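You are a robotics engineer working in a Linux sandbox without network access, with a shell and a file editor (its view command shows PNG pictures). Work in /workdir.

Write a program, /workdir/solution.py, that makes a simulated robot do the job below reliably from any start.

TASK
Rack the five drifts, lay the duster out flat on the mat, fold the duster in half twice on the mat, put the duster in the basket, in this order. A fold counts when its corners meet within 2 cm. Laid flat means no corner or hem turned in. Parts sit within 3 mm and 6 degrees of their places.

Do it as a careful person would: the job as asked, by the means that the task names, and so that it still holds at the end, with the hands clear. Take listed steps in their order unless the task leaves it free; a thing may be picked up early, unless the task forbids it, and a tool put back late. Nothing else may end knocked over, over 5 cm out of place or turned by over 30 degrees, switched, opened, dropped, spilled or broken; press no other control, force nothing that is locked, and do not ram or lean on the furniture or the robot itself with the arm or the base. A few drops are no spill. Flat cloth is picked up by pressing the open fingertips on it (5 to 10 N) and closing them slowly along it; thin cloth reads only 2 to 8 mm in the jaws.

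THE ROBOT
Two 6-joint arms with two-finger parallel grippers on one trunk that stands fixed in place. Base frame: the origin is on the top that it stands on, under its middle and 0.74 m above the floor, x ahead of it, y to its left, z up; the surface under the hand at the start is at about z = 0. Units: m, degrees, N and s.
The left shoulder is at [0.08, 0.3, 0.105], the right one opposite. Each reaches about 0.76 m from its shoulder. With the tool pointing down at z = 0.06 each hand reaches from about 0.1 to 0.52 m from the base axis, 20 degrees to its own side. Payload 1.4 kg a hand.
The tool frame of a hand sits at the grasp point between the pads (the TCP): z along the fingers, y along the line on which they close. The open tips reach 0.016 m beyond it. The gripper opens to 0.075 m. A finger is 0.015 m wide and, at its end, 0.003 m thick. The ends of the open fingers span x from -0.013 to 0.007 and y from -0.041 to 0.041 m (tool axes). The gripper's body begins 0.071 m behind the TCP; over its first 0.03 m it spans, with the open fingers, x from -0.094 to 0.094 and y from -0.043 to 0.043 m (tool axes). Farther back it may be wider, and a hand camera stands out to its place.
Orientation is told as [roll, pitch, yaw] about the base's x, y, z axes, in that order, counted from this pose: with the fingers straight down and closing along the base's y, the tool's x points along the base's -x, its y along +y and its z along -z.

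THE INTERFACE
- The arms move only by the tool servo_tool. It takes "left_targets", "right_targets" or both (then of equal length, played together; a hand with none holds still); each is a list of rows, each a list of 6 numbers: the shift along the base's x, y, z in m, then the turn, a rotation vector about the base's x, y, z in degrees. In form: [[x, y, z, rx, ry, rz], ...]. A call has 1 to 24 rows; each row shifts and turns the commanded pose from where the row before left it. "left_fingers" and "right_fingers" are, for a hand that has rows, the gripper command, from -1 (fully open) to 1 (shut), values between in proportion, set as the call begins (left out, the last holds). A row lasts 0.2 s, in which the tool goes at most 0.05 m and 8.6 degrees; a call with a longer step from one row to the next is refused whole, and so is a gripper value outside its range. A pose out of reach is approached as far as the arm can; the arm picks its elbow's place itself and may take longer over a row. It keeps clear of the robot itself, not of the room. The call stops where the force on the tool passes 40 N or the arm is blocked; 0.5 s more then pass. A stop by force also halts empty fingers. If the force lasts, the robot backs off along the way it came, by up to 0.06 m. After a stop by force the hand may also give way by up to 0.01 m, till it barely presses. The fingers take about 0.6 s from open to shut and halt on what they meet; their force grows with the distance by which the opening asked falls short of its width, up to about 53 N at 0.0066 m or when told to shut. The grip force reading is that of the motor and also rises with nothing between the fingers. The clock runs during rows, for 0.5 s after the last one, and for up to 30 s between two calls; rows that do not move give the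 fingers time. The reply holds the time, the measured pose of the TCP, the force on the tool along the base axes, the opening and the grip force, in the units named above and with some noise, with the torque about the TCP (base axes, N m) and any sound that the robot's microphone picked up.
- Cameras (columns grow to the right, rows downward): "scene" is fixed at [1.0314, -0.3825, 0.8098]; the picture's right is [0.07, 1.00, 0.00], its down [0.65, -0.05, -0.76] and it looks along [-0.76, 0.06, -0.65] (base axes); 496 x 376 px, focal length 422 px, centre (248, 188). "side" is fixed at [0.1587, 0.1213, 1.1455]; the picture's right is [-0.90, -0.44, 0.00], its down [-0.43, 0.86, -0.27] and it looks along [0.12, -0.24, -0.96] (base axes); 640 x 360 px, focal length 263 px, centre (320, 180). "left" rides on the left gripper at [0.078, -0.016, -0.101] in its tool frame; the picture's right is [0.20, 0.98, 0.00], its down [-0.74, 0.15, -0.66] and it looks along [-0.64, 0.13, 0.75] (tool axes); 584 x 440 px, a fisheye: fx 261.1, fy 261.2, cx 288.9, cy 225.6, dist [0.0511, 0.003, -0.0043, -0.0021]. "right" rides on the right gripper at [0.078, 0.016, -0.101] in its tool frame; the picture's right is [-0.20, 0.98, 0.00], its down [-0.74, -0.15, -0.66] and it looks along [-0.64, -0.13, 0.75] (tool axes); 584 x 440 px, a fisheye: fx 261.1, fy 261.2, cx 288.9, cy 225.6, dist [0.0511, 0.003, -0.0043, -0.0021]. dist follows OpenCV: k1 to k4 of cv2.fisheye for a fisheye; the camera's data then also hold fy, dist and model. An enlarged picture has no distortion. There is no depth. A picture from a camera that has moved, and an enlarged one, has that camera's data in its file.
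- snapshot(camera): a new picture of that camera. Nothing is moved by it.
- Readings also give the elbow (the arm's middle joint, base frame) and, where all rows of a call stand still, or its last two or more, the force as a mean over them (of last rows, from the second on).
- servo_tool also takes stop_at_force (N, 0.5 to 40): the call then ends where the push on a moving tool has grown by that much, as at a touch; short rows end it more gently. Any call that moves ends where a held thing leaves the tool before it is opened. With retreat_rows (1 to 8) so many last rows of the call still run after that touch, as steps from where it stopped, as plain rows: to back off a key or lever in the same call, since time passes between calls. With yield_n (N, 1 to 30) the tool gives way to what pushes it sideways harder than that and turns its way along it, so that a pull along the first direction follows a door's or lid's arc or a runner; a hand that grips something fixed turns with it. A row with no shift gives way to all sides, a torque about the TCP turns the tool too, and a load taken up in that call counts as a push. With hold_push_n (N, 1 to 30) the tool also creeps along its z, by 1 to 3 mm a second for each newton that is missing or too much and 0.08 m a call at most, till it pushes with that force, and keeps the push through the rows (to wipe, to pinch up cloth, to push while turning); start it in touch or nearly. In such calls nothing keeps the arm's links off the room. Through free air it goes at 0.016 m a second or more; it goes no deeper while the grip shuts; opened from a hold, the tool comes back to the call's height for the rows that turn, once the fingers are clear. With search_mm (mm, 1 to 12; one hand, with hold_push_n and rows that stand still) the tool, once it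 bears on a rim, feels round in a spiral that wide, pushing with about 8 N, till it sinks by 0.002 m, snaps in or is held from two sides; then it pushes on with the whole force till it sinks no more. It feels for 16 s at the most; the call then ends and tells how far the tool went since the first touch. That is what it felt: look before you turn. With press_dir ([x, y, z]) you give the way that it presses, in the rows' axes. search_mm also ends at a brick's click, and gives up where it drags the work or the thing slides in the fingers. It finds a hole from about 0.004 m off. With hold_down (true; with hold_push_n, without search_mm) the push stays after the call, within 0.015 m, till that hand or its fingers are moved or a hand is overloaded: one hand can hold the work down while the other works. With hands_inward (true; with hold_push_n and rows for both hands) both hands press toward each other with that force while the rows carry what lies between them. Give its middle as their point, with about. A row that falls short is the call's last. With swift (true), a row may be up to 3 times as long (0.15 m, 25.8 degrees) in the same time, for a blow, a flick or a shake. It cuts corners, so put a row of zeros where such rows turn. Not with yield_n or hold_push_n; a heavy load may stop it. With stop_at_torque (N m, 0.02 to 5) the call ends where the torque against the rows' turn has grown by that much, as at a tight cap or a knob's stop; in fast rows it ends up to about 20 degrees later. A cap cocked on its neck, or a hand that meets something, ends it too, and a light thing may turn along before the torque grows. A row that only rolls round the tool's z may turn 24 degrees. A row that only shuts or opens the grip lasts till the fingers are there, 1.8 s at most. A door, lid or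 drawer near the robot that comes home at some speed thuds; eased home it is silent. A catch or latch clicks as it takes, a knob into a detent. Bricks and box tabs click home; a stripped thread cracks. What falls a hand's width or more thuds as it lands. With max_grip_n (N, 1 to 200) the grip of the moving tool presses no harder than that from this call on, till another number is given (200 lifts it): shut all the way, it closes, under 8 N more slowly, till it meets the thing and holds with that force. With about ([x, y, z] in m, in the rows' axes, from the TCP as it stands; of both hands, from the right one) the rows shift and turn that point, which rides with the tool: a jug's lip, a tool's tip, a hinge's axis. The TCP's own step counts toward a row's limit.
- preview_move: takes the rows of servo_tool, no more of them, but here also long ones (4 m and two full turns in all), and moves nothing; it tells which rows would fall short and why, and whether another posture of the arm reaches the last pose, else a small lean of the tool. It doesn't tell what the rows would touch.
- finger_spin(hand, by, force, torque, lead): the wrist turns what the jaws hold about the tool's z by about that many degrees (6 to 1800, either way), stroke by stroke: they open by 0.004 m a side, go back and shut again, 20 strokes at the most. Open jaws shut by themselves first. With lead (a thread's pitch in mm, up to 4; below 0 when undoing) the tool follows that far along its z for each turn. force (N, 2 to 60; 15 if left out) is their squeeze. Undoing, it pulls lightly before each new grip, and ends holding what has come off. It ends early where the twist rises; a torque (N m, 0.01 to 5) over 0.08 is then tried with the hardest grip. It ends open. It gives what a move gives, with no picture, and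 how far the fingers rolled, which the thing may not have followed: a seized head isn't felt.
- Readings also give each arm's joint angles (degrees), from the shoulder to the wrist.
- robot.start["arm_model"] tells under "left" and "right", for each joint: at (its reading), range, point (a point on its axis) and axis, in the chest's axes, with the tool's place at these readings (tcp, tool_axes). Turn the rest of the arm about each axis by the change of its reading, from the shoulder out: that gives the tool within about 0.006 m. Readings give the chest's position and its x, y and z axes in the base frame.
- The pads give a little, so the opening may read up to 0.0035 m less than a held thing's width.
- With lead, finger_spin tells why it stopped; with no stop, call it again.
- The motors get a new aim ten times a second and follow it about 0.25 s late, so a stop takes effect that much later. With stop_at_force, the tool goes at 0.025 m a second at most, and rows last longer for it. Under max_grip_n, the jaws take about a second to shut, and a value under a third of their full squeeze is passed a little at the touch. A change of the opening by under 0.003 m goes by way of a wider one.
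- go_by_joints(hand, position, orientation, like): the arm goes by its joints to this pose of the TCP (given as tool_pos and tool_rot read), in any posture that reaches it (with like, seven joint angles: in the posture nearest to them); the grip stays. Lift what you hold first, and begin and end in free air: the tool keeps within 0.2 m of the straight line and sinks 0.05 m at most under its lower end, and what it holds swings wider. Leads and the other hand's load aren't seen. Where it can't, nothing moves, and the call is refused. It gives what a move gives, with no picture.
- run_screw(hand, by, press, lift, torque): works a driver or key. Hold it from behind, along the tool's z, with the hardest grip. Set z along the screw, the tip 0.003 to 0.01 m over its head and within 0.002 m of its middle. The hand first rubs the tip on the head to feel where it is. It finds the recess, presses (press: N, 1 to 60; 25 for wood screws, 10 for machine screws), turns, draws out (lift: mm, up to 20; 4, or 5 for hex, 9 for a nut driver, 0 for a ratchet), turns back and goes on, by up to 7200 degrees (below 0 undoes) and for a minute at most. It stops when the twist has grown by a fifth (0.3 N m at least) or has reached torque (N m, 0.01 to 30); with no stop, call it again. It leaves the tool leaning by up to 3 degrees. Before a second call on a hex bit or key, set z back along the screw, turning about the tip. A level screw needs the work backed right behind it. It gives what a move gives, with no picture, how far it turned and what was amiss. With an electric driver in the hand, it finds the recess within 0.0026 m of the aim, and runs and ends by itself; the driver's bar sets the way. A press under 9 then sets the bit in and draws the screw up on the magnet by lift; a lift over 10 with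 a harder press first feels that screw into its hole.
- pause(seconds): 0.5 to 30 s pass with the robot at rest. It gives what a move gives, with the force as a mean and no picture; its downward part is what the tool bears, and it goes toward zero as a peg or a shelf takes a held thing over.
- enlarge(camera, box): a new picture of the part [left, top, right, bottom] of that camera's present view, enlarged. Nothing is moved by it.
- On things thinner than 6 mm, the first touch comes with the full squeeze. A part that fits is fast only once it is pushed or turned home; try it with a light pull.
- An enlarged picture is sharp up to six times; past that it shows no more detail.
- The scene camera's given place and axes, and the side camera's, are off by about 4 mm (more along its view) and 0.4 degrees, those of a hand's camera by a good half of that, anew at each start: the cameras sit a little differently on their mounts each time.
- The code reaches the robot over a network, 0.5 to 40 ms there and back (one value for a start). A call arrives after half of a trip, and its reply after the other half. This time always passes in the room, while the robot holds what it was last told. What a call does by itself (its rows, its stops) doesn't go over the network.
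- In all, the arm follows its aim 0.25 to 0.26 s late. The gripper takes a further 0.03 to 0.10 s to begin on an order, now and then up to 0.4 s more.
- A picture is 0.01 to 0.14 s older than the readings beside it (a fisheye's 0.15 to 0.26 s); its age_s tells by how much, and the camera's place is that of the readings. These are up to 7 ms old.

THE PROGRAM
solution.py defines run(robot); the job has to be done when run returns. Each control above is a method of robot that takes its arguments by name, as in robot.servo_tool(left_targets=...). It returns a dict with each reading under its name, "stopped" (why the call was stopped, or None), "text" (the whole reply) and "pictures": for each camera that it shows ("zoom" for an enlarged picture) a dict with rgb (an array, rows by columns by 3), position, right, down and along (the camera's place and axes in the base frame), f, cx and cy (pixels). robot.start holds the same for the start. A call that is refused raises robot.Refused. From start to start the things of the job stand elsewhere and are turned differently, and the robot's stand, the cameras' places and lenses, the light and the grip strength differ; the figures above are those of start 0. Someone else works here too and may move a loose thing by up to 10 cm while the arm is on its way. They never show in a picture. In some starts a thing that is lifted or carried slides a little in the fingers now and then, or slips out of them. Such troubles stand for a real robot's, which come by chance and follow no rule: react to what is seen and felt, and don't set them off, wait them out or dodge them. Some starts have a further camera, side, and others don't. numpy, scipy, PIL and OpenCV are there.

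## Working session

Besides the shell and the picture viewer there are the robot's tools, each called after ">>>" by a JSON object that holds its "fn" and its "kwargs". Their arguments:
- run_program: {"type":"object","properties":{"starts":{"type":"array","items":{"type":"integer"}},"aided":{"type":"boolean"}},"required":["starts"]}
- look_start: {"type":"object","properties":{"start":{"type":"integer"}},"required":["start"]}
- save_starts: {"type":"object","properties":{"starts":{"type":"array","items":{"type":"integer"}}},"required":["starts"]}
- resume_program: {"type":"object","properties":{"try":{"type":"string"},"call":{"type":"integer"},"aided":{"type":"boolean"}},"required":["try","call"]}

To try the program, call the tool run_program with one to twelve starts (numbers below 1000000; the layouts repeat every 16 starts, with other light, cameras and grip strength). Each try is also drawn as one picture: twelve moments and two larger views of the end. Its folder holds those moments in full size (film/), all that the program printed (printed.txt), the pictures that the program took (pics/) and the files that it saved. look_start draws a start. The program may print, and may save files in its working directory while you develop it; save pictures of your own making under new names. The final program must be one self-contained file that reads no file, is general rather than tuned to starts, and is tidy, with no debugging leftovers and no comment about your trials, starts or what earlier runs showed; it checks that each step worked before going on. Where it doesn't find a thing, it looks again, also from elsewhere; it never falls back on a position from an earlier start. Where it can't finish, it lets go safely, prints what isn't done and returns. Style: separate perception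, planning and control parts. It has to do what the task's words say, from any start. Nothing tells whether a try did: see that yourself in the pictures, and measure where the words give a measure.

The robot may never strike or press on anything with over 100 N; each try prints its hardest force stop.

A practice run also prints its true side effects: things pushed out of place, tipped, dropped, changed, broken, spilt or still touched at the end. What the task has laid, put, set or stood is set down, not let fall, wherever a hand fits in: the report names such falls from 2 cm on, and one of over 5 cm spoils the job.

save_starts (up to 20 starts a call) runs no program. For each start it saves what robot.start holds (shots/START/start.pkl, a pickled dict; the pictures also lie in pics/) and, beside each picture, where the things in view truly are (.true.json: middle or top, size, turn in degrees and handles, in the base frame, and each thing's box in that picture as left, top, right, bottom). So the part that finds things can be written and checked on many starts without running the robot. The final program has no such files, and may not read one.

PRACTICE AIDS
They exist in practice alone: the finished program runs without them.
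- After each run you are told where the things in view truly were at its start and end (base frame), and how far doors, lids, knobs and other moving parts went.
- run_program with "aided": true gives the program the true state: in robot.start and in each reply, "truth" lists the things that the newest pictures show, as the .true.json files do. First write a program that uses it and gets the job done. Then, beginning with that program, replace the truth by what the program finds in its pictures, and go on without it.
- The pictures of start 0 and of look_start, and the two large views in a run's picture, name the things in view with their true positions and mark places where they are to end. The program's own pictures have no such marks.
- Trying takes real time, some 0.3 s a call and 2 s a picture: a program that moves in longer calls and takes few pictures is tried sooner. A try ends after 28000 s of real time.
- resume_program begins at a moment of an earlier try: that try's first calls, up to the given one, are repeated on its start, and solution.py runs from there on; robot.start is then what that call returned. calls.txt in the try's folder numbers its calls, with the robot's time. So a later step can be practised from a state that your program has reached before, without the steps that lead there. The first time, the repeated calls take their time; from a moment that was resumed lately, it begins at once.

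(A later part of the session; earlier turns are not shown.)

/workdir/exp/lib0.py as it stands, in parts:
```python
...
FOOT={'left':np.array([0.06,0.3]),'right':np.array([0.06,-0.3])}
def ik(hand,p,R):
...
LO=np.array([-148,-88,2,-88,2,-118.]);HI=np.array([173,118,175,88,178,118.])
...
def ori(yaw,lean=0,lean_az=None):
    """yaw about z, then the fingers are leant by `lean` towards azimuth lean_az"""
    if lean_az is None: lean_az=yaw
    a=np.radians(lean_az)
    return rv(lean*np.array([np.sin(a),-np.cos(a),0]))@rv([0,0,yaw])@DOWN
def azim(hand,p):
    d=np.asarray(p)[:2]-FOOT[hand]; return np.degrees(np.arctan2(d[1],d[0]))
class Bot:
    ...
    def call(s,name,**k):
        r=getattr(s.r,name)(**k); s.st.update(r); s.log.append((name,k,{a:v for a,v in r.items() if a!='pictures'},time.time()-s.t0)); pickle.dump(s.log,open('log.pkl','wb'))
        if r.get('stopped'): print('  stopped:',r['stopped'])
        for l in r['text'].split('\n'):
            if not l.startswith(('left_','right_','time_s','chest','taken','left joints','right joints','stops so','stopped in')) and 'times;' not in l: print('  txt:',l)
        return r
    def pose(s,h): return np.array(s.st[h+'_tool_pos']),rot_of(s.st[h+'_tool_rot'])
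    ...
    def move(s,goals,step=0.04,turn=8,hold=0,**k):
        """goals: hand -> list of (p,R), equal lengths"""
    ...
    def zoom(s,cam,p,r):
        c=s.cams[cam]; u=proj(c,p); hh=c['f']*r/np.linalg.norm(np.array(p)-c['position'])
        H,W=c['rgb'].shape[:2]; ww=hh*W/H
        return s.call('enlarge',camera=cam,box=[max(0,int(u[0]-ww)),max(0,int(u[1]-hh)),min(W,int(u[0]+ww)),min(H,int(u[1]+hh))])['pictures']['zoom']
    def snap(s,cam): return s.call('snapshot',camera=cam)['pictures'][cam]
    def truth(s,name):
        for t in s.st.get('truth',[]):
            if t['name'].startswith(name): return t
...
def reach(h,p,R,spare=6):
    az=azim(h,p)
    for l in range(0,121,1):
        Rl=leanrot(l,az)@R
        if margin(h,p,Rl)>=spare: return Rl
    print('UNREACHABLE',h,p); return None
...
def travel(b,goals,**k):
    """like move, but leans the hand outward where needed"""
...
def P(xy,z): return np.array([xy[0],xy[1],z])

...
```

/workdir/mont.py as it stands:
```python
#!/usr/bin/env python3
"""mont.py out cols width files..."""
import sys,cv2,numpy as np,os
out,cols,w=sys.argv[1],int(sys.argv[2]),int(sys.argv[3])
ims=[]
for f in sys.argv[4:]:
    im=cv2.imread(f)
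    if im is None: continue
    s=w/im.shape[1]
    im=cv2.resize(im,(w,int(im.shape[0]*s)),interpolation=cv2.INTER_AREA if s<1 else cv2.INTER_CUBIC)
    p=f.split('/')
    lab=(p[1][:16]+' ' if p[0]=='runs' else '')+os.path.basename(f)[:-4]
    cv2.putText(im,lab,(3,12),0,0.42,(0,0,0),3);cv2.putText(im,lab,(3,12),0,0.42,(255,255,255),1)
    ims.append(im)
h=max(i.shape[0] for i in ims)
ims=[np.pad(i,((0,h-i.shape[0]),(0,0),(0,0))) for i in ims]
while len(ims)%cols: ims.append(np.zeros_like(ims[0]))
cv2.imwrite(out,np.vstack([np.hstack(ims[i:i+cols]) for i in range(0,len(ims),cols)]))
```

>>> {"fn": "run_program", "kwargs": {"starts": [0,1,7,10], "aided": true}}

```text
start 0: the program ran to its end; ended at 39 s after 28 calls; force stops 0; side effects: duster is still touched; picture: runs/008_start0/film.png
truly, at the start (base frame, m): red bearing drift middle [0.374, -0.584, 0.025], turned 97.0 degrees; purple bearing drift middle [0.332, -0.723, 0.025], turned -88.0 degrees; blue bearing drift middle [0.398, -0.682, 0.025], turned 71.0 degrees; green bearing drift middle [0.266, -0.802, 0.025], turned 97.0 degrees; orange bearing drift middle [0.333, -0.641, 0.025], turned 67.0 degrees; duster middle [0.264, -0.317, 0.024], its own corners [[0.204, -0.342, 0.004], [0.159, -0.279, 0.004], [0.282, -0.331, 0.051], [0.293, -0.395, 0.004]], 20% lying open; mat top [0.22, -0.3, 0.003], turned 90.0 degrees; cloth basket top [0.241, 0.1, 0.004], turned 77.0 degrees; clipboard middle [-0.105, -0.72, 0.009], turned 176.0 degrees; basket middle [0.241, 0.1, 0.02], turned 77.0 degrees
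truly, at the end (base frame, m): red bearing drift middle [0.374, -0.584, 0.025], turned 97.0 degrees; purple bearing drift middle [0.332, -0.723, 0.025], turned -88.0 degrees; blue bearing drift middle [0.398, -0.682, 0.025], turned 71.0 degrees; green bearing drift middle [0.266, -0.802, 0.025], turned 97.0 degrees; orange bearing drift middle [0.333, -0.641, 0.025], turned 67.0 degrees; duster middle [0.342, -0.176, 0.304], its own corners [[0.304, -0.121, 0.245], [0.34, -0.096, 0.233], [0.337, -0.179, 0.147], [0.331, -0.368, 0.302]], 15% lying open; mat top [0.22, -0.3, 0.003], turned 90.0 degrees; cloth basket top [0.241, 0.1, 0.004], turned 77.0 degrees; basket middle [0.241, 0.1, 0.02], turned 77.0 degrees
hang cloth [[0.362, -0.165, 0.14], [0.401, -0.059, 0.141], [0.358, -0.13, 0.378], [0.416, -0.124, 0.255]] 0.12 0.401
left grab 0.0322 [ 0.361 -0.166  0.139]
two cloth [[0.339, -0.07, 0.365], [0.381, -0.035, 0.361], [0.355, -0.18, 0.438], [0.423, -0.178, 0.319]] 0.17 0.5
hang cloth [[0.349, -0.143, 0.44], [0.405, -0.11, 0.439], [0.435, -0.161, 0.383], [0.33, -0.189, 0.346]] 0.15 0.563
right grab 0.0012 [ 0.329 -0.189  0.346]
diag cloth [[0.304, -0.121, 0.246], [0.34, -0.096, 0.233], [0.336, -0.179, 0.147], [0.331, -0.368, 0.302]] 0.15 0.394

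start 1: the program crashed; ended at 26 s after 19 calls; force stops 0; side effects: duster is still touched; picture: runs/008_start1/film.png
truly, at the start (base frame, m): red bearing drift middle [0.152, -0.767, 0.025], turned -18.0 degrees; purple bearing drift middle [0.293, -0.684, 0.025], turned -36.0 degrees; blue bearing drift middle [0.386, -0.652, 0.025], turned -118.0 degrees; green bearing drift middle [0.416, -0.795, 0.025], turned 64.0 degrees; orange bearing drift middle [0.275, -0.807, 0.025], turned 154.0 degrees; duster middle [0.312, -0.309, 0.023], its own corners [[0.254, -0.363, 0.004], [0.213, -0.281, 0.007], [0.404, -0.32, 0.004], [0.34, -0.403, 0.004]], 23% lying open; mat top [0.22, -0.3, 0.003], turned 90.0 degrees; cloth basket top [0.254, 0.107, 0.004], turned 85.0 degrees; basket middle [0.254, 0.107, 0.02], turned 85.0 degrees
truly, at the end (base frame, m): red bearing drift middle [0.152, -0.767, 0.025], turned -18.0 degrees; purple bearing drift middle [0.293, -0.684, 0.025], turned -36.0 degrees; blue bearing drift middle [0.386, -0.652, 0.025], turned -118.0 degrees; green bearing drift middle [0.416, -0.795, 0.025], turned 64.0 degrees; orange bearing drift middle [0.275, -0.807, 0.025], turned 154.0 degrees; duster middle [0.347, -0.15, 0.357], its own corners [[0.334, -0.173, 0.274], [0.359, -0.138, 0.492], [0.374, -0.095, 0.294], [0.296, -0.171, 0.159]], 15% lying open; mat top [0.22, -0.3, 0.003], turned 90.0 degrees; cloth basket top [0.254, 0.107, 0.004], turned 85.0 degrees; basket middle [0.254, 0.107, 0.02], turned 85.0 degrees
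hang cloth [[0.383, -0.092, 0.167], [0.362, -0.083, 0.144], [0.429, -0.14, 0.265], [0.401, -0.167, 0.302]] 0.11 0.432
left grab 0.0021 [ 0.36  -0.085  0.144]
two cloth [[0.378, -0.043, 0.263], [0.356, -0.042, 0.482], [0.404, -0.101, 0.284], [0.394, -0.226, 0.269]] 0.17 0.531
hang cloth [[0.334, -0.173, 0.274], [0.359, -0.138, 0.492], [0.374, -0.095, 0.294], [0.296, -0.171, 0.159]] 0.15 0.54
UNREACHABLE right [ 0.21702779 -0.21416701  0.179     ]
Traceback (most recent call last):
  File "solution.py", line 177, in run
    grab_lowest(b,Rr)
    ~~~~~~~~~~~^^^^^^
  File "solution.py", line 154, in grab_lowest
    travel(b,{h:[(t-0.09*e,R)]},**{h+'_fingers':-1})
    ~~~~~~^^^^^^^^^^^^^^^^^^^^^^^^^^^^^^^^^^^^^^^^^^
  File "solution.py", line 106, in travel
    n=max(1,int(np.ceil(max(max(np.linalg.norm(g[h][0]-cur[h][0])/k.get('step',0.04),np.degrees(Rot.from_matrix(g[h][1]@cur[h][1].T).magnitude())/7) for h in goals))))
                        ~~~^^^^^^^^^^^^^^^^^^^^^^^^^^^^^^^^^^^^^^^^^^^^^^^^^^^^^^^^^^^^^^^^^^^^^^^^^^^^^^^^^^^^^^^^^^^^^^^^^^^^^^^^^^^^^^^^^^^^^^^^^^^^^^^^^^^^^^^^^
  File "solution.py", line 106, in <genexpr>
    n=max(1,int(np.ceil(max(max(np.linalg.norm(g[h][0]-cur[h][0])/k.get('step',0.04),np.degrees(Rot.from_matrix(g[h][1]@cur[h][1].T).magnitude())/7) for h in goals))))
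                                                                                                                ~~~~~~~^~~~~~~~~~~~
ValueError: matmul: Input operand 0 does not have enough dimensions (has 0, gufunc core with signature (n?,k),(k,m?)->(n?,m?) requires 1)

start 7: the program ran to its end; ended at 37 s after 28 calls; force stops 0; side effects: duster is still touched; picture: runs/008_start7/film.png
truly, at the start (base frame, m): red bearing drift middle [0.347, -0.56, 0.025], turned 130.0 degrees; purple bearing drift middle [0.372, -0.752, 0.025], turned -35.0 degrees; blue bearing drift middle [0.418, -0.669, 0.025], turned 62.0 degrees; green bearing drift middle [0.333, -0.615, 0.025], turned 160.0 degrees; orange bearing drift middle [0.417, -0.615, 0.025], turned -80.0 degrees; duster middle [0.264, -0.302, 0.027], its own corners [[0.213, -0.345, 0.004], [0.167, -0.27, 0.004], [0.298, -0.322, 0.059], [0.32, -0.386, 0.004]], 19% lying open; mat top [0.22, -0.3, 0.003], turned 90.0 degrees; cloth basket top [0.292, 0.094, 0.004], turned 69.0 degrees; basket middle [0.292, 0.094, 0.02], turned 69.0 degrees; clipboard middle [-0.105, -0.72, 0.009], turned 176.0 degrees
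truly, at the end (base frame, m): red bearing drift middle [0.347, -0.56, 0.025], turned 130.0 degrees; purple bearing drift middle [0.372, -0.752, 0.025], turned -35.0 degrees; blue bearing drift middle [0.418, -0.669, 0.025], turned 62.0 degrees; green bearing drift middle [0.333, -0.615, 0.025], turned 160.0 degrees; orange bearing drift middle [0.417, -0.615, 0.025], turned -80.0 degrees; duster middle [0.351, -0.235, 0.254], its own corners [[0.303, -0.102, 0.298], [0.287, -0.11, 0.111], [0.337, -0.381, 0.11], [0.351, -0.36, 0.391]], 11% lying open; mat top [0.22, -0.3, 0.003], turned 90.0 degrees; cloth basket top [0.292, 0.094, 0.004], turned 69.0 degrees; basket middle [0.292, 0.094, 0.02], turned 69.0 degrees
hang cloth [[0.323, -0.11, 0.14], [0.436, -0.095, 0.181], [0.354, -0.126, 0.469], [0.403, -0.149, 0.289]] 0.1 0.469
left grab 0.0022 [ 0.324 -0.115  0.14 ]
two cloth [[0.356, -0.051, 0.48], [0.35, -0.011, 0.302], [0.357, -0.227, 0.442], [0.323, -0.15, 0.29]] 0.17 0.543
hang cloth [[0.362, -0.149, 0.498], [0.337, -0.161, 0.315], [0.363, -0.134, 0.184], [0.299, -0.173, 0.287]] 0.11 0.557
right grab 0.0161 [ 0.362 -0.136  0.184]
diag cloth [[0.303, -0.102, 0.298], [0.287, -0.11, 0.111], [0.325, -0.371, 0.111], [0.351, -0.36, 0.39]] 0.12 0.403

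start 10: the program crashed; ended at 33 s after 19 calls; force stops 2, the hardest at 50 N; side effects: none; picture: runs/008_start10/film.png
truly, at the start (base frame, m): red bearing drift middle [0.448, -0.59, 0.025], turned -13.0 degrees; purple bearing drift middle [0.331, -0.599, 0.025], turned 35.0 degrees; blue bearing drift middle [0.282, -0.725, 0.025], turned -172.0 degrees; green bearing drift middle [0.322, -0.54, 0.025], turned 99.0 degrees; orange bearing drift middle [0.421, -0.654, 0.025], turned 47.0 degrees; duster middle [0.21, -0.313, 0.023], its own corners [[0.149, -0.327, 0.005], [0.118, -0.255, 0.009], [0.226, -0.354, 0.048], [0.298, -0.379, 0.004]], 23% lying open; mat top [0.22, -0.3, 0.003], turned 90.0 degrees; cloth basket top [0.304, 0.116, 0.004], turned 77.0 degrees; basket middle [0.304, 0.116, 0.02], turned 77.0 degrees; clipboard middle [-0.105, -0.72, 0.009], turned 176.0 degrees
truly, at the end (base frame, m): red bearing drift middle [0.448, -0.59, 0.025], turned -13.0 degrees; purple bearing drift middle [0.331, -0.599, 0.025], turned 35.0 degrees; blue bearing drift middle [0.282, -0.725, 0.025], turned -172.0 degrees; green bearing drift middle [0.322, -0.54, 0.025], turned 99.0 degrees; orange bearing drift middle [0.421, -0.654, 0.025], turned 47.0 degrees; duster middle [0.211, -0.313, 0.021], its own corners [[0.149, -0.327, 0.005], [0.117, -0.255, 0.009], [0.242, -0.356, 0.04], [0.298, -0.379, 0.004]], 23% lying open; mat top [0.22, -0.3, 0.003], turned 90.0 degrees; cloth basket top [0.304, 0.116, 0.004], turned 77.0 degrees; basket middle [0.304, 0.116, 0.02], turned 77.0 degrees
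hang cloth [[0.149, -0.327, 0.005], [0.118, -0.255, 0.009], [0.242, -0.356, 0.04], [0.298, -0.379, 0.004]] 0.23 0.054
  stopped: stopped in row 10 (left hand): the force on the tool passed its limit at 40 N (the readings are from after the stop); the commanded pose is now the measured one
  stopped: stopped in row 5 (left hand): the force on the tool passed its limit at 50 N (the readings are from after the stop); the commanded pose is now the measured one
left grab 0.0 [ 0.298 -0.379  0.004]
two cloth [[0.149, -0.327, 0.005], [0.117, -0.255, 0.009], [0.242, -0.356, 0.04], [0.298, -0.379, 0.004]] 0.23 0.054
hang cloth [[0.149, -0.327, 0.005], [0.117, -0.255, 0.009], [0.242, -0.356, 0.04], [0.298, -0.379, 0.004]] 0.23 0.054
UNREACHABLE right [ 0.21258268 -0.35064719  0.024     ]
Traceback (most recent call last):
  File "solution.py", line 177, in run
    grab_lowest(b,Rr)
    ~~~~~~~~~~~^^^^^^
  File "solution.py", line 154, in grab_lowest
    travel(b,{h:[(t-0.09*e,R)]},**{h+'_fingers':-1})
    ~~~~~~^^^^^^^^^^^^^^^^^^^^^^^^^^^^^^^^^^^^^^^^^^
  File "solution.py", line 106, in travel
    n=max(1,int(np.ceil(max(max(np.linalg.norm(g[h][0]-cur[h][0])/k.get('step',0.04),np.degrees(Rot.from_matrix(g[h][1]@cur[h][1].T).magnitude())/7) for h in goals))))
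                        ~~~^^^^^^^^^^^^^^^^^^^^^^^^^^^^^^^^^^^^^^^^^^^^^^^^^^^^^^^^^^^^^^^^^^^^^^^^^^^^^^^^^^^^^^^^^^^^^^^^^^^^^^^^^^^^^^^^^^^^^^^^^^^^^^^^^^^^^^^^^
  File "solution.py", line 106, in <genexpr>
    n=max(1,int(np.ceil(max(max(np.linalg.norm(g[h][0]-cur[h][0])/k.get('step',0.04),np.degrees(Rot.from_matrix(g[h][1]@cur[h][1].T).magnitude())/7) for h in goals))))
                                                                                                                ~~~~~~~^~~~~~~~~~~~
ValueError: matmul: Input operand 0 does not have enough dimensions (has 0, gufunc core with signature (n?,k),(k,m?)->(n?,m?) requires 1)
```

```bash
cd /workdir && ./mont.py my/m.png 8 245 $(for d in runs/008_*; do ls $d/pics/*.png | grep -v '000_\|scene' | head -8; done)
```

```text
(no output)
```

View /workdir/my/m.png

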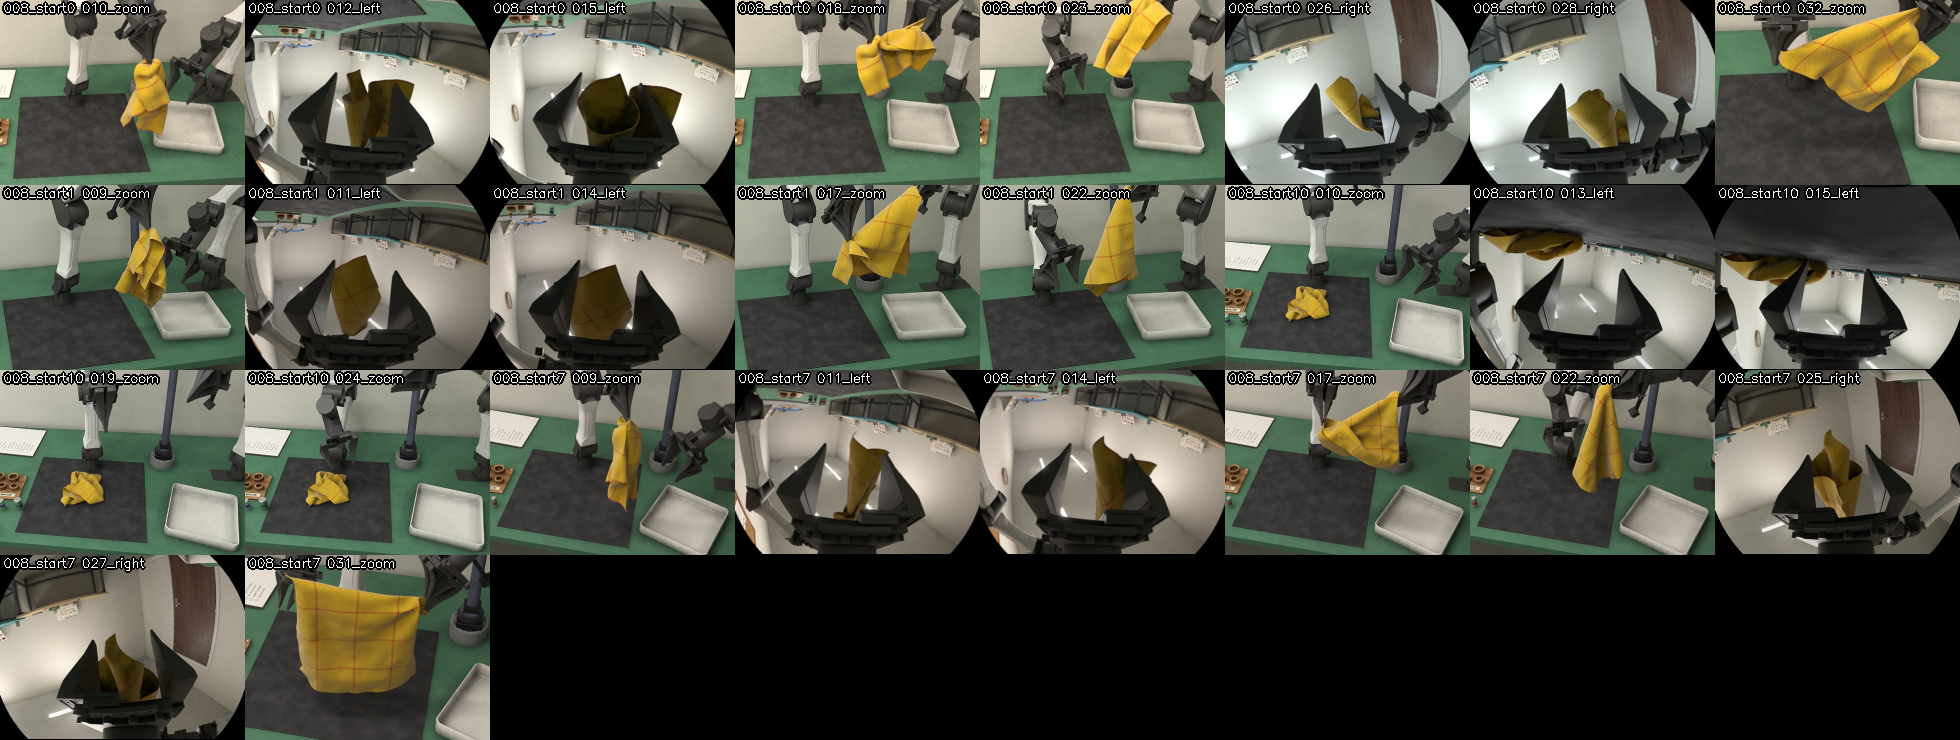

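```bash
cd /workdir
cat >> exp/lib0.py <<'EOF'
def fk(hand,q):
    s=1 if hand=='right' else -1
    az,q2,q3,q4,q5,q6=np.radians(q); az*=s
    e=np.array([np.cos(az),np.sin(az),0]); n=np.array([-e[1],e[0],0]); up=np.array([0,0,1.])
    d=lambda a: np.sin(a)*e+np.cos(a)*up
    pitch=q2+q3+q4; side=s*(np.pi/2-q5)
    W=P(FOOT[hand],0.105)+0.02*e+0.264*d(q2)+0.2523*d(q2+q3-np.radians(13.77))+0.074*d(pitch)
    z=np.cos(side)*d(pitch)+np.sin(side)*n
    x0=np.cos(pitch)*e-np.sin(pitch)*up
    x=np.cos(s*q6)*x0+np.sin(s*q6)*np.cross(z,x0)
    R=np.stack([x,np.cross(z,x),z],1)
    return W-R@np.array([-0.044,0,-0.1663]),R
def run(robot):
    import traceback
    try: main(robot)
    except Exception as e: print('CRASH',repr(e)[:200],[(f.name,f.lineno) for f in traceback.extract_tb(e.__traceback__)])
EOF
python3 - <<'EOF'
exec(open('/workdir/exp/lib0.py').read())
from scipy.optimize import minimize
for h in ('left','right'):
    q=np.array([20,10,80,60,70,40.]); print(ik(h,*fk(h,q)))
h='right'
rt=np.array([-0.2,0.98,0]);dn=np.array([-0.74,-0.15,-0.66]);al=np.array([-0.64,-0.13,0.75])
for H in (0.28,0.33,0.38,0.43):
  for sg in (1,-1):
    def cost(q):
        p,R=fk(h,q); c=p+R@[0.078,0.016,-0.101]
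        return np.sum((c-[0.26,-0.3,H])**2)*1e3+(1+(R@al)[2])*10
    r=minimize(cost,[0,0,70,80,90,sg*90],bounds=list(zip(LO+5,HI-5)))
    p,R=fk(h,r.x); print(H,np.round(r.x),'tcp',p.round(3),'cam',(p+R@[0.078,0.016,-0.101]).round(3),'along',(R@al).round(2),'down',(R@dn).round(2))
EOF
```

```text
[20. 10. 80. 60. 70. 40.]
[20. 10. 80. 60. 70. 40.]
0.28 [-41. -18. 129.  76.  50.  66.] tcp [ 0.263 -0.295  0.152] cam [ 0.26 -0.3   0.28] along [ 0.   -0.   -0.99] down [-0.54 -0.85  0.  ]
0.28 [ 41. -13. 126.  83. 128. -76.] tcp [ 0.262 -0.306  0.152] cam [ 0.26 -0.3   0.28] along [ 0.   -0.   -0.99] down [-0.35  0.94  0.  ]
0.33 [-43. -26. 123.  83.  49.  79.] tcp [ 0.264 -0.295  0.202] cam [ 0.26 -0.3   0.33] along [ 0.    0.   -0.99] down [-0.68 -0.74  0.  ]
0.33 [  42.  -33.  126.   83.  131. -107.] tcp [ 0.265 -0.304  0.202] cam [ 0.26 -0.3   0.33] along [ 0.   -0.   -0.99] down [-0.73  0.69  0.  ]
0.38 [-40. -38. 117.  83.  52. 106.] tcp [ 0.265 -0.297  0.252] cam [ 0.26 -0.3   0.38] along [ 0.   -0.   -0.99] down [-0.88 -0.47  0.  ]
0.38 [  41.  -34.  118.   83.  133. -113.] tcp [ 0.279 -0.301  0.251] cam [ 0.261 -0.3    0.379] along [ 0.1   0.02 -0.99] down [-0.75  0.66 -0.06]
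0.43 [-38. -36. 107.  83.  52. 113.] tcp [ 0.277 -0.3    0.301] cam [ 0.261 -0.3    0.429] along [ 0.08 -0.02 -0.99] down [-0.9  -0.43 -0.06]
0.43 [  39.  -30.  107.   83.  137. -113.] tcp [ 0.297 -0.299  0.303] cam [ 0.262 -0.3    0.427] along [ 0.23  0.04 -0.97] down [-0.71  0.69 -0.14]
```

```bash
cd /workdir && cat > src/10_geometry.py <<'EOF'
"""Racks five bearing drifts, lays a duster flat, folds it twice and puts it in a basket.

The parts of this file, in order: geometry, perception, planning, control and the job itself.
Lengths are in metres and angles in degrees; places are in the robot's base frame.
"""
import itertools
from dataclasses import dataclass

import cv2
import numpy as np
from scipy import ndimage
from scipy.optimize import least_squares
from scipy.spatial.transform import Rotation

# ======================================================================================
# Geometry
# ======================================================================================

LEFT, RIGHT = HANDS = ("left", "right")
UP = np.array([0.0, 0.0, 1.0])
FINGERS_DOWN = np.diag([-1.0, 1.0, -1.0])

FOOT = {LEFT: np.array([0.06, 0.3]), RIGHT: np.array([0.06, -0.3])}
MIRROR = {LEFT: -1.0, RIGHT: 1.0}
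SHOULDER_OUT, SHOULDER_UP = 0.02, 0.105
UPPER_ARM, FOREARM, WRIST_LINK = 0.264, 0.2523, 0.074
FOREARM_CRANK = np.radians(13.77)
WRIST_IN_TOOL = np.array([-0.044, 0.0, -0.1663])
JOINT_LOW = np.array([-148.0, -88.0, 20.0, -88.0, 2.0, -118.0])
JOINT_HIGH = np.array([173.0, 118.0, 175.0, 88.0, 178.0, 118.0])
JAW_SPAN = 0.075
TIP = np.array([-0.002, 0.0, 0.016])


def unit(v):
    v = np.asarray(v, float)
    return v / np.maximum(np.linalg.norm(v, axis=-1, keepdims=True), 1e-12)


def length(v):
    return np.linalg.norm(v, axis=-1)


def at_height(xy, z):
    """The point or points xy, put at height z."""
    xy = np.asarray(xy, float)[..., :2]
    return np.concatenate([xy, np.full(xy.shape[:-1] + (1,), z)], axis=-1)


def bearing(v):
    return np.degrees(np.arctan2(np.asarray(v)[..., 1], np.asarray(v)[..., 0]))


def heading(angle):
    return np.stack([np.cos(np.radians(angle)), np.sin(np.radians(angle))], axis=-1)


def across(v):
    """The level vector or vectors v, turned a quarter turn to the left."""
    return np.stack([-v[..., 1], v[..., 0]], axis=-1)


def wrap(angle, period=360.0):
    return (angle + period / 2) % period - period / 2


def turn(rotvec):
    return Rotation.from_rotvec(rotvec, degrees=True).as_matrix()


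def turn_between(start, end):
    return Rotation.from_matrix(end @ start.T).as_rotvec(degrees=True)


def leaning(lean, towards):
    """The turn that swings downward fingers by `lean` towards the bearing `towards`."""
    return turn(lean * at_height(-across(heading(towards)), 0.0))


def attitude(yaw, lean=0.0):
    """Tool axes with a level closing line, the fingers leaning towards the bearing `yaw`."""
    return leaning(lean, yaw) @ turn(yaw * UP) @ FINGERS_DOWN


def arm_bearing(hand, point):
    return bearing(np.asarray(point)[:2] - FOOT[hand])


@dataclass
class Frame:
    """A place and a turn on the table."""
    centre: np.ndarray
    yaw: float

    def to_base(self, local):
        local = np.asarray(local, float)
        axis = heading(self.yaw)
        return self.centre + local[..., :1] * axis + local[..., 1:2] * across(axis)

    def to_local(self, points):
        axis = heading(self.yaw)
        return (np.asarray(points)[..., :2] - self.centre) @ np.stack([axis, across(axis)], axis=1)

    def corners(self, size):
        """The corners of a rectangle of this size, anticlockwise."""
        return self.to_base(np.array([[-1, -1], [1, -1], [1, 1], [-1, 1]]) * np.asarray(size) / 2)


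def joint_angles(hand, position, axes):
    """The six joint angles for a tool pose, or None if the arm is too short for it."""
    wrist = position + axes @ WRIST_IN_TOOL
    out = at_height(unit(wrist[:2] - FOOT[hand]), 0.0)
    fingers = axes[:, 2]
    pitch = np.arctan2(fingers @ out, fingers[2]) % (2 * np.pi)
    side = np.arcsin(np.clip(fingers[:2] @ across(out), -1, 1))
    r = length(wrist[:2] - FOOT[hand]) - SHOULDER_OUT - WRIST_LINK * np.sin(pitch)
    h = wrist[2] - SHOULDER_UP - WRIST_LINK * np.cos(pitch)
    cos_bend = (r * r + h * h - UPPER_ARM ** 2 - FOREARM ** 2) / (2 * UPPER_ARM * FOREARM)
    if abs(cos_bend) >= 1:
        return None
    bend = np.arccos(cos_bend)
    shoulder = np.arctan2(r, h) - np.arctan2(FOREARM * np.sin(bend), UPPER_ARM + FOREARM * cos_bend)
    elbow = bend + FOREARM_CRANK
    unrolled = np.cos(pitch) * out - np.sin(pitch) * UP
    roll = np.arctan2(-unrolled @ axes[:, 1], unrolled @ axes[:, 0])
    sign = MIRROR[hand]
    return np.degrees([sign * np.arctan2(out[1], out[0]), shoulder, elbow, pitch - shoulder - elbow,
                       np.pi / 2 - sign * side, sign * roll])


def arm_shape(hand, angles):
    """For six joint angles: the shoulder, elbow and two wrist points, the TCP and the tool axes."""
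    sign = MIRROR[hand]
    out = at_height(heading(sign * angles[0]), 0.0)
    _, shoulder, elbow, nod, side, roll = np.radians(angles)
    pitch, side = shoulder + elbow + nod, sign * (np.pi / 2 - side)
    points = [at_height(FOOT[hand], SHOULDER_UP) + SHOULDER_OUT * out]
    for link, slope in ((UPPER_ARM, shoulder), (FOREARM, shoulder + elbow - FOREARM_CRANK), (WRIST_LINK, pitch)):
        points.append(points[-1] + link * (np.sin(slope) * out + np.cos(slope) * UP))
    z = np.cos(side) * unit(points[3] - points[2]) + np.sin(side) * at_height(across(out), 0.0)
    unrolled = np.cos(pitch) * out - np.sin(pitch) * UP
    x = np.cos(roll) * unrolled + np.sin(sign * roll) * np.cross(z, unrolled)
    axes = np.stack([x, np.cross(z, x), z], axis=1)
    return points, points[3] - axes @ WRIST_IN_TOOL, axes


def joint_room(hand, position, axes):
    """How far the joint nearest to its end is from it; below zero for a pose out of reach."""
    angles = joint_angles(hand, position, axes)
    return -99.0 if angles is None else min((angles - JOINT_LOW).min(), (JOINT_HIGH - angles).min())

EOF
cat > src/20_views.py <<'EOF'

# ======================================================================================
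# Perception: pictures
# ======================================================================================


def box_points(xs, ys, zs):
    return np.array(list(itertools.product(xs, ys, zs)), float)


def hand_parts(opening):
    """Corner points of the gripper's convex parts, in tool axes."""
    finger = np.vstack([box_points((-0.008, 0.004), (0.0, 0.003), (0.017,)),
                        box_points((-0.085, 0.012), (0.0, 0.027), (-0.06,))]) + [0, opening / 2, 0]
    return [finger, finger * [1, -1, 1],
            box_points((-0.094, 0.012), (-0.066, 0.066), (-0.058, -0.1)),
            box_points((-0.078, -0.01), (-0.034, 0.034), (-0.1, -0.2))]


@dataclass
class Chart:
    """A grid of square cells on the table: rows grow with x, columns with y."""
    low: np.ndarray
    high: np.ndarray
    cell: float

    def places(self):
        xs, ys = (np.arange(self.low[i], self.high[i], self.cell) for i in (0, 1))
        return np.stack(np.meshgrid(xs, ys, indexing="ij"), axis=-1)

    def place(self, pixels):
        return self.low + np.asarray(pixels, float)[..., ::-1] * self.cell

    def pixel(self, places):
        return ((np.asarray(places)[..., :2] - self.low) / self.cell)[..., ::-1]


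def read_at(image, pixels):
    """The values of an image at pixels [..., (column, row)]; zero outside it."""
    shape = pixels.shape[:-1]
    grid = np.ascontiguousarray(pixels, np.float32).reshape(shape[0] if shape else 1, -1, 2)
    return cv2.remap(image.astype(np.float32), grid, None, cv2.INTER_LINEAR).reshape(shape + image.shape[2:])


class View:
    """A picture with its camera's geometry."""

    def __init__(self, picture):
        self.rgb = np.asarray(picture["rgb"], np.float32)
        self.position = np.array(picture["position"], float)
        axes = np.stack([picture["right"], picture["down"], picture["along"]], axis=1)
        self.axes = Rotation.from_matrix(axes).as_matrix()
        self.focal = np.array([picture["f"], picture.get("fy", picture["f"])])
        self.centre = np.array([picture["cx"], picture["cy"]]) - 0.5
        self.fisheye = picture.get("model") == "fisheye"
        self.clear = np.ones(self.rgb.shape[:2], np.uint8)
        self.off_axis = np.linspace(0.0, 1.5, 1501)
        if self.fisheye:
            self.radii = self.off_axis * np.polyval([*picture["dist"][::-1], 1.0], self.off_axis ** 2)
            rows, columns = np.indices(self.clear.shape)
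            self.clear[np.hypot(columns - self.centre[0], rows - self.centre[1]) > 1.1 * self.focal[0]] = 0
        else:
            self.radii = np.tan(self.off_axis)

    def project(self, points):
        local = (np.asarray(points) - self.position) @ self.axes
        radius = np.interp(np.arctan2(length(local[..., :2]), local[..., 2]), self.off_axis, self.radii)
        return self.centre + self.focal * unit(local[..., :2]) * np.asarray(radius)[..., None]

    def rays(self, pixels):
        flat = (np.asarray(pixels, float) - self.centre) / self.focal
        angle = np.asarray(np.interp(length(flat), self.radii, self.off_axis))[..., None]
        return np.concatenate([unit(flat) * np.sin(angle), np.cos(angle)], axis=-1) @ self.axes.T

    def on_level(self, pixels, z):
        """Where the rays through these pixels meet the level z."""
        return meet_level(self.position, self.rays(pixels), z)

    def look_up(self, points):
        """The colours at these points, and whether the picture shows them."""
        pixels = self.project(points)
        return read_at(self.rgb, pixels), read_at(self.clear, pixels) > 0.99

    def hide(self, parts, margin=4):
        """Marks what these convex bodies, each given by its corner points, cover in the picture."""
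        share = np.linspace(0, 1, 5)[:, None, None, None]
        for corners in parts:
            points = (share * corners[:, None] + (1 - share) * corners[None]).reshape(-1, 3)
            points = points[unit(points - self.position) @ self.axes[:, 2] > 0.1]
            if len(points) > 2:
                hull = cv2.convexHull(self.project(points).round().astype(np.int32))
                cv2.fillConvexPoly(self.clear, hull, 0)
                cv2.polylines(self.clear, [hull], True, 0, 2 * margin)

    def correct(self, error):
        """Moves the camera by an error of its pose."""
        self.position, self.axes = error.apply(self.position), error.rotation @ self.axes


def meet_level(origin, rays, z):
    return origin[:2] + rays[..., :2] * ((z - origin[2]) / np.minimum(rays[..., 2:], -1e-3))


@dataclass
class PoseError:
    """The rigid motion that takes a pose as it is read to where it truly is."""
    rotation: np.ndarray
    shift: np.ndarray

    @classmethod
    def about(cls, pivot, shift, rotvec):
        rotation = turn(rotvec)
        return cls(rotation, pivot + shift - rotation @ pivot)

    def apply(self, points):
        return points @ self.rotation.T + self.shift


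def greenness(rgb):
    return (rgb[..., 1] - rgb[..., 0]) / (rgb[..., 1] + rgb[..., 0] + 8.0)


def yellowness(rgb):
    return (rgb[..., 0] - rgb[..., 2]) / (rgb[..., 0] + rgb[..., 2] + 8.0)

EOF
cat > /tmp/vp.py <<'EOF'
exec(open('/workdir/src/10_geometry.py').read()); exec(open('/workdir/src/20_views.py').read())
import pickle
from scipy.optimize import differential_evolution
st=pickle.load(open('/workdir/shots/0/start.pkl','rb'))
ims=[]
for h in HANDS:
    v=View(st['pictures'][h]); p=np.array(st[h+'_tool_pos']); R=Rotation.from_euler('xyz',st[h+'_tool_rot'],degrees=True).as_matrix()@FINGERS_DOWN
    v.hide([p+x@R.T for x in hand_parts(0.075)])
    im=v.rgb.astype(np.uint8).copy(); cv2.drawContours(im,cv2.findContours(v.clear,1,1)[0],-1,(255,0,0),1); ims.append(im)
    cp=R.T@(v.position-p); cR=R.T@v.axes; print(h,cp.round(4))
    dist=cv2.distanceTransform(np.pad(v.clear,1),2,3)[1:-1,1:-1]
    for my in (-0.3,-0.2):
        G=at_height(Chart(np.array([0.12,my-0.2]),np.array([0.435,my+0.205]),0.02).places(),0.003)
        def cost(q):
            pts,p,R=arm_shape(h,q); v.position=p+R@cp; v.axes=R@cR
            d=read_at(dist,v.project(G)); el=-unit(G-v.position)[...,2]
            return -(np.minimum(d/8,1)*(0.5+0.5*el)).mean()+5*max(0,0.22-p[2])+0.0006*(abs(q[5])+abs(q[4]-90))+(5*max(0,-0.06+(my+0.3)/2-p[1]) if h==LEFT else 0)+2*max(0,v.position[2]-0.43)
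        r=differential_evolution(cost,list(zip(JOINT_LOW+7,JOINT_HIGH-7)),maxiter=60,popsize=12,seed=1,polish=False)
        cost(r.x); pts,p,R=arm_shape(h,r.x)
        print(h,my,r.x.round(),round(r.fun,2),'seen',(read_at(dist,v.project(G))>1).mean().round(2),'tcp',p.round(3),'cam',v.position.round(3),'z',R[:,2].round(2))
cv2.imwrite('/workdir/my/m.png',np.hstack(ims)[:,:,::-1])
EOF
python3 /tmp/vp.py
```

```text
left [ 0.0779 -0.0164 -0.1011]
left -0.3 [43. -1. 77. 53. 56. 68.] -0.82 seen 1.0 tcp [ 0.246 -0.05   0.352] cam [0.162 0.018 0.422] z [ 0.08 -0.85 -0.53]
left -0.2 [43.  6. 57. 80. 59. 48.] -0.86 seen 1.0 tcp [ 0.23  -0.01   0.356] cam [0.147 0.056 0.429] z [ 0.04 -0.73 -0.68]
right [ 0.0782  0.0163 -0.1005]
right -0.3 [-47. -45. 118.  81.  74. 105.] -0.83 seen 0.95 tcp [ 0.231 -0.356  0.225] cam [ 0.248 -0.315  0.346] z [ 0.49 -0.12 -0.86]
right -0.2 [ 39. -25.  79.  81.  87.  71.] -0.88 seen 0.99 tcp [ 0.205 -0.118  0.359] cam [ 0.096 -0.111  0.426] z [ 0.52  0.49 -0.7 ]
```

View /workdir/my/m.png

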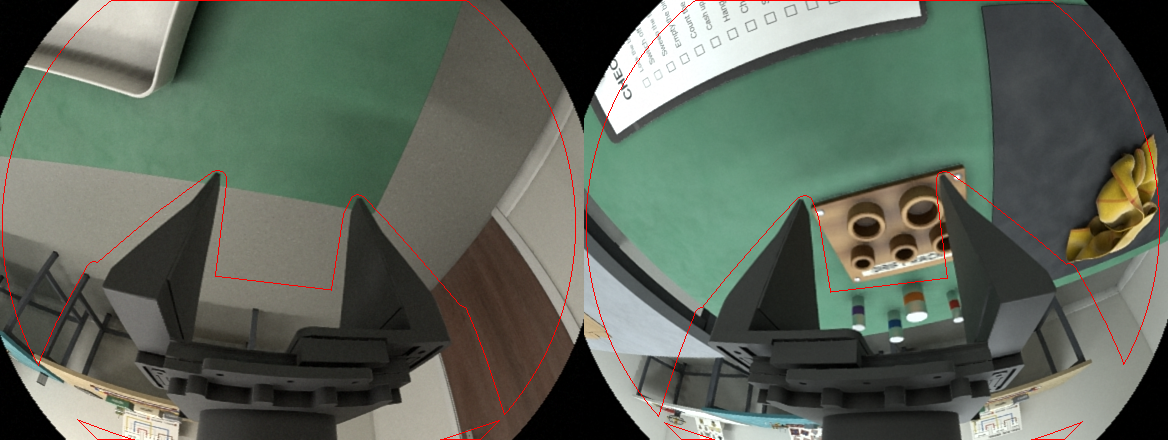

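```bash
cd /workdir && sed -i 's/box_points((-0.094, 0.012), (-0.066, 0.066), (-0.058, -0.1))/box_points((-0.094, 0.002), (-0.066, 0.066), (-0.066, -0.1))/; s/box_points((-0.085, 0.012), (0.0, 0.027), (-0.06,))/box_points((-0.085, 0.012), (0.0, 0.025), (-0.064,))/' src/20_views.py && cat >> exp/lib0.py <<'EOF'
def keep(b,cam,pic,tag=''):
    """store a picture with the readings"""
    pic=dict(pic); pic['rgb']=cv2.imencode('.png',pic['rgb'])[1]
    with open('shots.pkl','ab') as f: pickle.dump((tag,cam,pic,{k:v for k,v in b.st.items() if k not in('pictures','text','arm_model')}),f)
def joints_to(b,h,q,**k):
    q0=ik(h,*b.cmd[h]); q=np.array(q,float); n=int(np.abs(q-q0).max()/6)+1
    return b.move({h:[fk(h,q0+(q-q0)*i/n) for i in range(1,n+1)]},step=0.049,turn=8.5,**k)
EOF
cat > exp/e6.py <<'EOF'
L,Rr='left','right'
def main(robot):
    b=Bot(robot); my=b.truth('mat')['top'][1]; rng=np.random.default_rng(1)
    def shot(h,tag): keep(b,h,b.snap(h),tag)
    p0=b.pose(Rr)[0]
    travel(b,{Rr:[(P(p0,0.16),ori(azim(Rr,p0)*0.5,10))]})
    joints_to(b,Rr,[-47,-40,112,81,74,105],hold=2); shot(Rr,'park')
    joints_to(b,L,[43,0,70,65,57,58],hold=2); shot(L,'park')
    for cam in ('scene','side'):
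        keep(b,cam,b.zoom(cam,[0.22,my,0],0.27),'mat'); keep(b,cam,b.zoom(cam,[0.3,my-0.36,0.02],0.19),'drifts'); keep(b,cam,b.zoom(cam,[0.22,my-0.34,0.01],0.09),'rack')
    for i in range(7):
        p=[rng.uniform(0.2,0.4),rng.uniform(-0.17,-0.03),rng.uniform(0.13,0.2)]; az=azim(L,p)
        travel(b,{L:[(p,ori(az+rng.uniform(-70,70)))]},hold=2); shot(L,'rand')
    travel(b,{L:[([0.3,0.15,0.2],ori(-30))]})
    joints_to(b,Rr,[-20,-10,100,80,90,0])
    for i in range(9):
        p=[rng.uniform(0.24,0.4),my+rng.uniform(-0.15,0.15),rng.uniform(0.12,0.17)]; az=azim(Rr,p)
        travel(b,{Rr:[(p,ori(az+rng.uniform(-80,80)))]},hold=2); shot(Rr,'rand')
    for p,yaw,l in (([0.23,my-0.36,0.14],-55,5),([0.22,my-0.34,0.09],-60,22),([0.2,my-0.33,0.085],-20,0),([0.33,my-0.42,0.13],-55,22),([0.3,my-0.3,0.14],-30,5),([0.22,my-0.42,0.13],-65,15)):
        travel(b,{Rr:[(p,ori(yaw,l))]},hold=2); shot(Rr,'rack')
        keep(b,Rr,b.call('enlarge',camera=Rr,box=[160,0,420,260])['pictures']['zoom'],'rackzoom')
EOF
cat exp/lib0.py exp/e6.py > solution.py
```

```text
(no output)
```

>>> {"fn": "run_program", "kwargs": {"starts": [1,3,6,11], "aided": true}}

```text
start 1: the program ran to its end; ended at 75 s after 63 calls; force stops 0; side effects: none; picture: runs/009_start1/film.png
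truly, at the start (base frame, m): red bearing drift middle [0.152, -0.767, 0.025], turned -18.0 degrees; purple bearing drift middle [0.293, -0.684, 0.025], turned -36.0 degrees; blue bearing drift middle [0.386, -0.652, 0.025], turned -118.0 degrees; green bearing drift middle [0.416, -0.795, 0.025], turned 64.0 degrees; orange bearing drift middle [0.275, -0.807, 0.025], turned 154.0 degrees; duster middle [0.312, -0.309, 0.023], its own corners [[0.254, -0.363, 0.004], [0.213, -0.281, 0.007], [0.404, -0.32, 0.004], [0.34, -0.403, 0.004]], 23% lying open; mat top [0.22, -0.3, 0.003], turned 90.0 degrees; cloth basket top [0.254, 0.107, 0.004], turned 85.0 degrees; basket middle [0.254, 0.107, 0.02], turned 85.0 degrees
truly, at the end (base frame, m): red bearing drift middle [0.152, -0.767, 0.025], turned -18.0 degrees; purple bearing drift middle [0.293, -0.684, 0.025], turned -36.0 degrees; blue bearing drift middle [0.386, -0.652, 0.025], turned -118.0 degrees; green bearing drift middle [0.416, -0.795, 0.025], turned 64.0 degrees; orange bearing drift middle [0.275, -0.807, 0.025], turned 154.0 degrees; duster middle [0.312, -0.309, 0.023], its own corners [[0.254, -0.363, 0.004], [0.213, -0.281, 0.007], [0.404, -0.32, 0.004], [0.34, -0.403, 0.004]], 23% lying open; mat top [0.22, -0.3, 0.003], turned 90.0 degrees; cloth basket top [0.254, 0.107, 0.004], turned 85.0 degrees; basket middle [0.254, 0.107, 0.02], turned 85.0 degrees; clipboard middle [-0.105, -0.72, 0.009], turned 176.0 degrees

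start 3: the program ran to its end; ended at 77 s after 63 calls; force stops 0; side effects: none; picture: runs/009_start3/film.png
truly, at the start (base frame, m): red bearing drift middle [0.142, -0.749, 0.025], turned 68.0 degrees; purple bearing drift middle [0.263, -0.545, 0.025], turned 133.0 degrees; blue bearing drift middle [0.328, -0.695, 0.025], turned 106.0 degrees; green bearing drift middle [0.339, -0.584, 0.025], turned 28.0 degrees; orange bearing drift middle [0.39, -0.81, 0.025], turned 121.0 degrees; duster middle [0.247, -0.269, 0.029], its own corners [[0.202, -0.308, 0.004], [0.167, -0.231, 0.004], [0.257, -0.293, 0.075], [0.284, -0.364, 0.004]], 19% lying open; mat top [0.22, -0.3, 0.003], turned 90.0 degrees; cloth basket top [0.209, 0.075, 0.004], turned 82.0 degrees; basket middle [0.209, 0.075, 0.02], turned 82.0 degrees
truly, at the end (base frame, m): red bearing drift middle [0.142, -0.749, 0.025], turned 68.0 degrees; purple bearing drift middle [0.263, -0.545, 0.025], turned 133.0 degrees; blue bearing drift middle [0.328, -0.695, 0.025], turned 106.0 degrees; green bearing drift middle [0.339, -0.584, 0.025], turned 28.0 degrees; orange bearing drift middle [0.39, -0.81, 0.025], turned 121.0 degrees; duster middle [0.247, -0.269, 0.029], its own corners [[0.202, -0.308, 0.004], [0.167, -0.231, 0.004], [0.257, -0.293, 0.075], [0.284, -0.364, 0.004]], 19% lying open; mat top [0.22, -0.3, 0.003], turned 90.0 degrees; cloth basket top [0.209, 0.075, 0.004], turned 82.0 degrees; basket middle [0.209, 0.075, 0.02], turned 82.0 degrees; clipboard middle [-0.105, -0.72, 0.009], turned 176.0 degrees

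start 6: the program ran to its end; ended at 78 s after 64 calls; force stops 0; side effects: none; picture: runs/009_start6/film.png
truly, at the start (base frame, m): red bearing drift middle [0.347, -0.655, 0.025], turned -113.0 degrees; purple bearing drift middle [0.392, -0.455, 0.025], turned -76.0 degrees; blue bearing drift middle [0.327, -0.498, 0.025], turned 173.0 degrees; green bearing drift middle [0.408, -0.546, 0.025], turned 87.0 degrees; orange bearing drift middle [0.295, -0.696, 0.025], turned -63.0 degrees; duster middle [0.183, -0.155, 0.027], its own corners [[0.144, -0.205, 0.004], [0.087, -0.149, 0.005], [0.217, -0.168, 0.067], [0.267, -0.205, 0.004]], 19% lying open; mat top [0.22, -0.2, 0.003], turned 90.0 degrees; cloth basket top [0.261, 0.221, 0.004], turned 83.0 degrees; basket middle [0.261, 0.221, 0.02], turned 83.0 degrees; clipboard middle [-0.105, -0.62, 0.009], turned 176.0 degrees
truly, at the end (base frame, m): red bearing drift middle [0.347, -0.655, 0.025], turned -113.0 degrees; purple bearing drift middle [0.392, -0.455, 0.025], turned -76.0 degrees; blue bearing drift middle [0.327, -0.498, 0.025], turned 173.0 degrees; green bearing drift middle [0.408, -0.546, 0.025], turned 87.0 degrees; orange bearing drift middle [0.295, -0.696, 0.025], turned -63.0 degrees; duster middle [0.183, -0.155, 0.027], its own corners [[0.144, -0.205, 0.004], [0.087, -0.149, 0.005], [0.217, -0.168, 0.067], [0.267, -0.205, 0.004]], 19% lying open; mat top [0.22, -0.2, 0.003], turned 90.0 degrees; cloth basket top [0.261, 0.221, 0.004], turned 83.0 degrees; basket middle [0.261, 0.221, 0.02], turned 83.0 degrees; clipboard middle [-0.105, -0.62, 0.009], turned 176.0 degrees

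start 11: the program ran to its end; ended at 79 s after 64 calls; force stops 0; side effects: none; picture: runs/009_start11/film.png
truly, at the start (base frame, m): red bearing drift middle [0.42, -0.56, 0.025], turned -47.0 degrees; purple bearing drift middle [0.298, -0.74, 0.025], turned -6.0 degrees; blue bearing drift middle [0.316, -0.566, 0.025], turned -155.0 degrees; green bearing drift middle [0.371, -0.598, 0.025], turned 57.0 degrees; orange bearing drift middle [0.255, -0.798, 0.025], turned 53.0 degrees; duster middle [0.265, -0.317, 0.025], its own corners [[0.241, -0.38, 0.004], [0.163, -0.333, 0.006], [0.313, -0.314, 0.06], [0.337, -0.383, 0.004]], 21% lying open; mat top [0.22, -0.3, 0.003], turned 90.0 degrees; cloth basket top [0.289, 0.095, 0.004], turned 95.0 degrees; clipboard middle [-0.105, -0.72, 0.009], turned 176.0 degrees; basket middle [0.289, 0.095, 0.02], turned 95.0 degrees
truly, at the end (base frame, m): red bearing drift middle [0.42, -0.56, 0.025], turned -47.0 degrees; purple bearing drift middle [0.298, -0.74, 0.025], turned -6.0 degrees; blue bearing drift middle [0.316, -0.566, 0.025], turned -155.0 degrees; green bearing drift middle [0.371, -0.598, 0.025], turned 57.0 degrees; orange bearing drift middle [0.255, -0.798, 0.025], turned 53.0 degrees; duster middle [0.265, -0.317, 0.025], its own corners [[0.241, -0.38, 0.004], [0.163, -0.333, 0.006], [0.313, -0.314, 0.06], [0.337, -0.383, 0.004]], 21% lying open; mat top [0.22, -0.3, 0.003], turned 90.0 degrees; cloth basket top [0.289, 0.095, 0.004], turned 95.0 degrees; basket middle [0.289, 0.095, 0.02], turned 95.0 degrees; clipboard middle [-0.105, -0.72, 0.009], turned 176.0 degrees
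```

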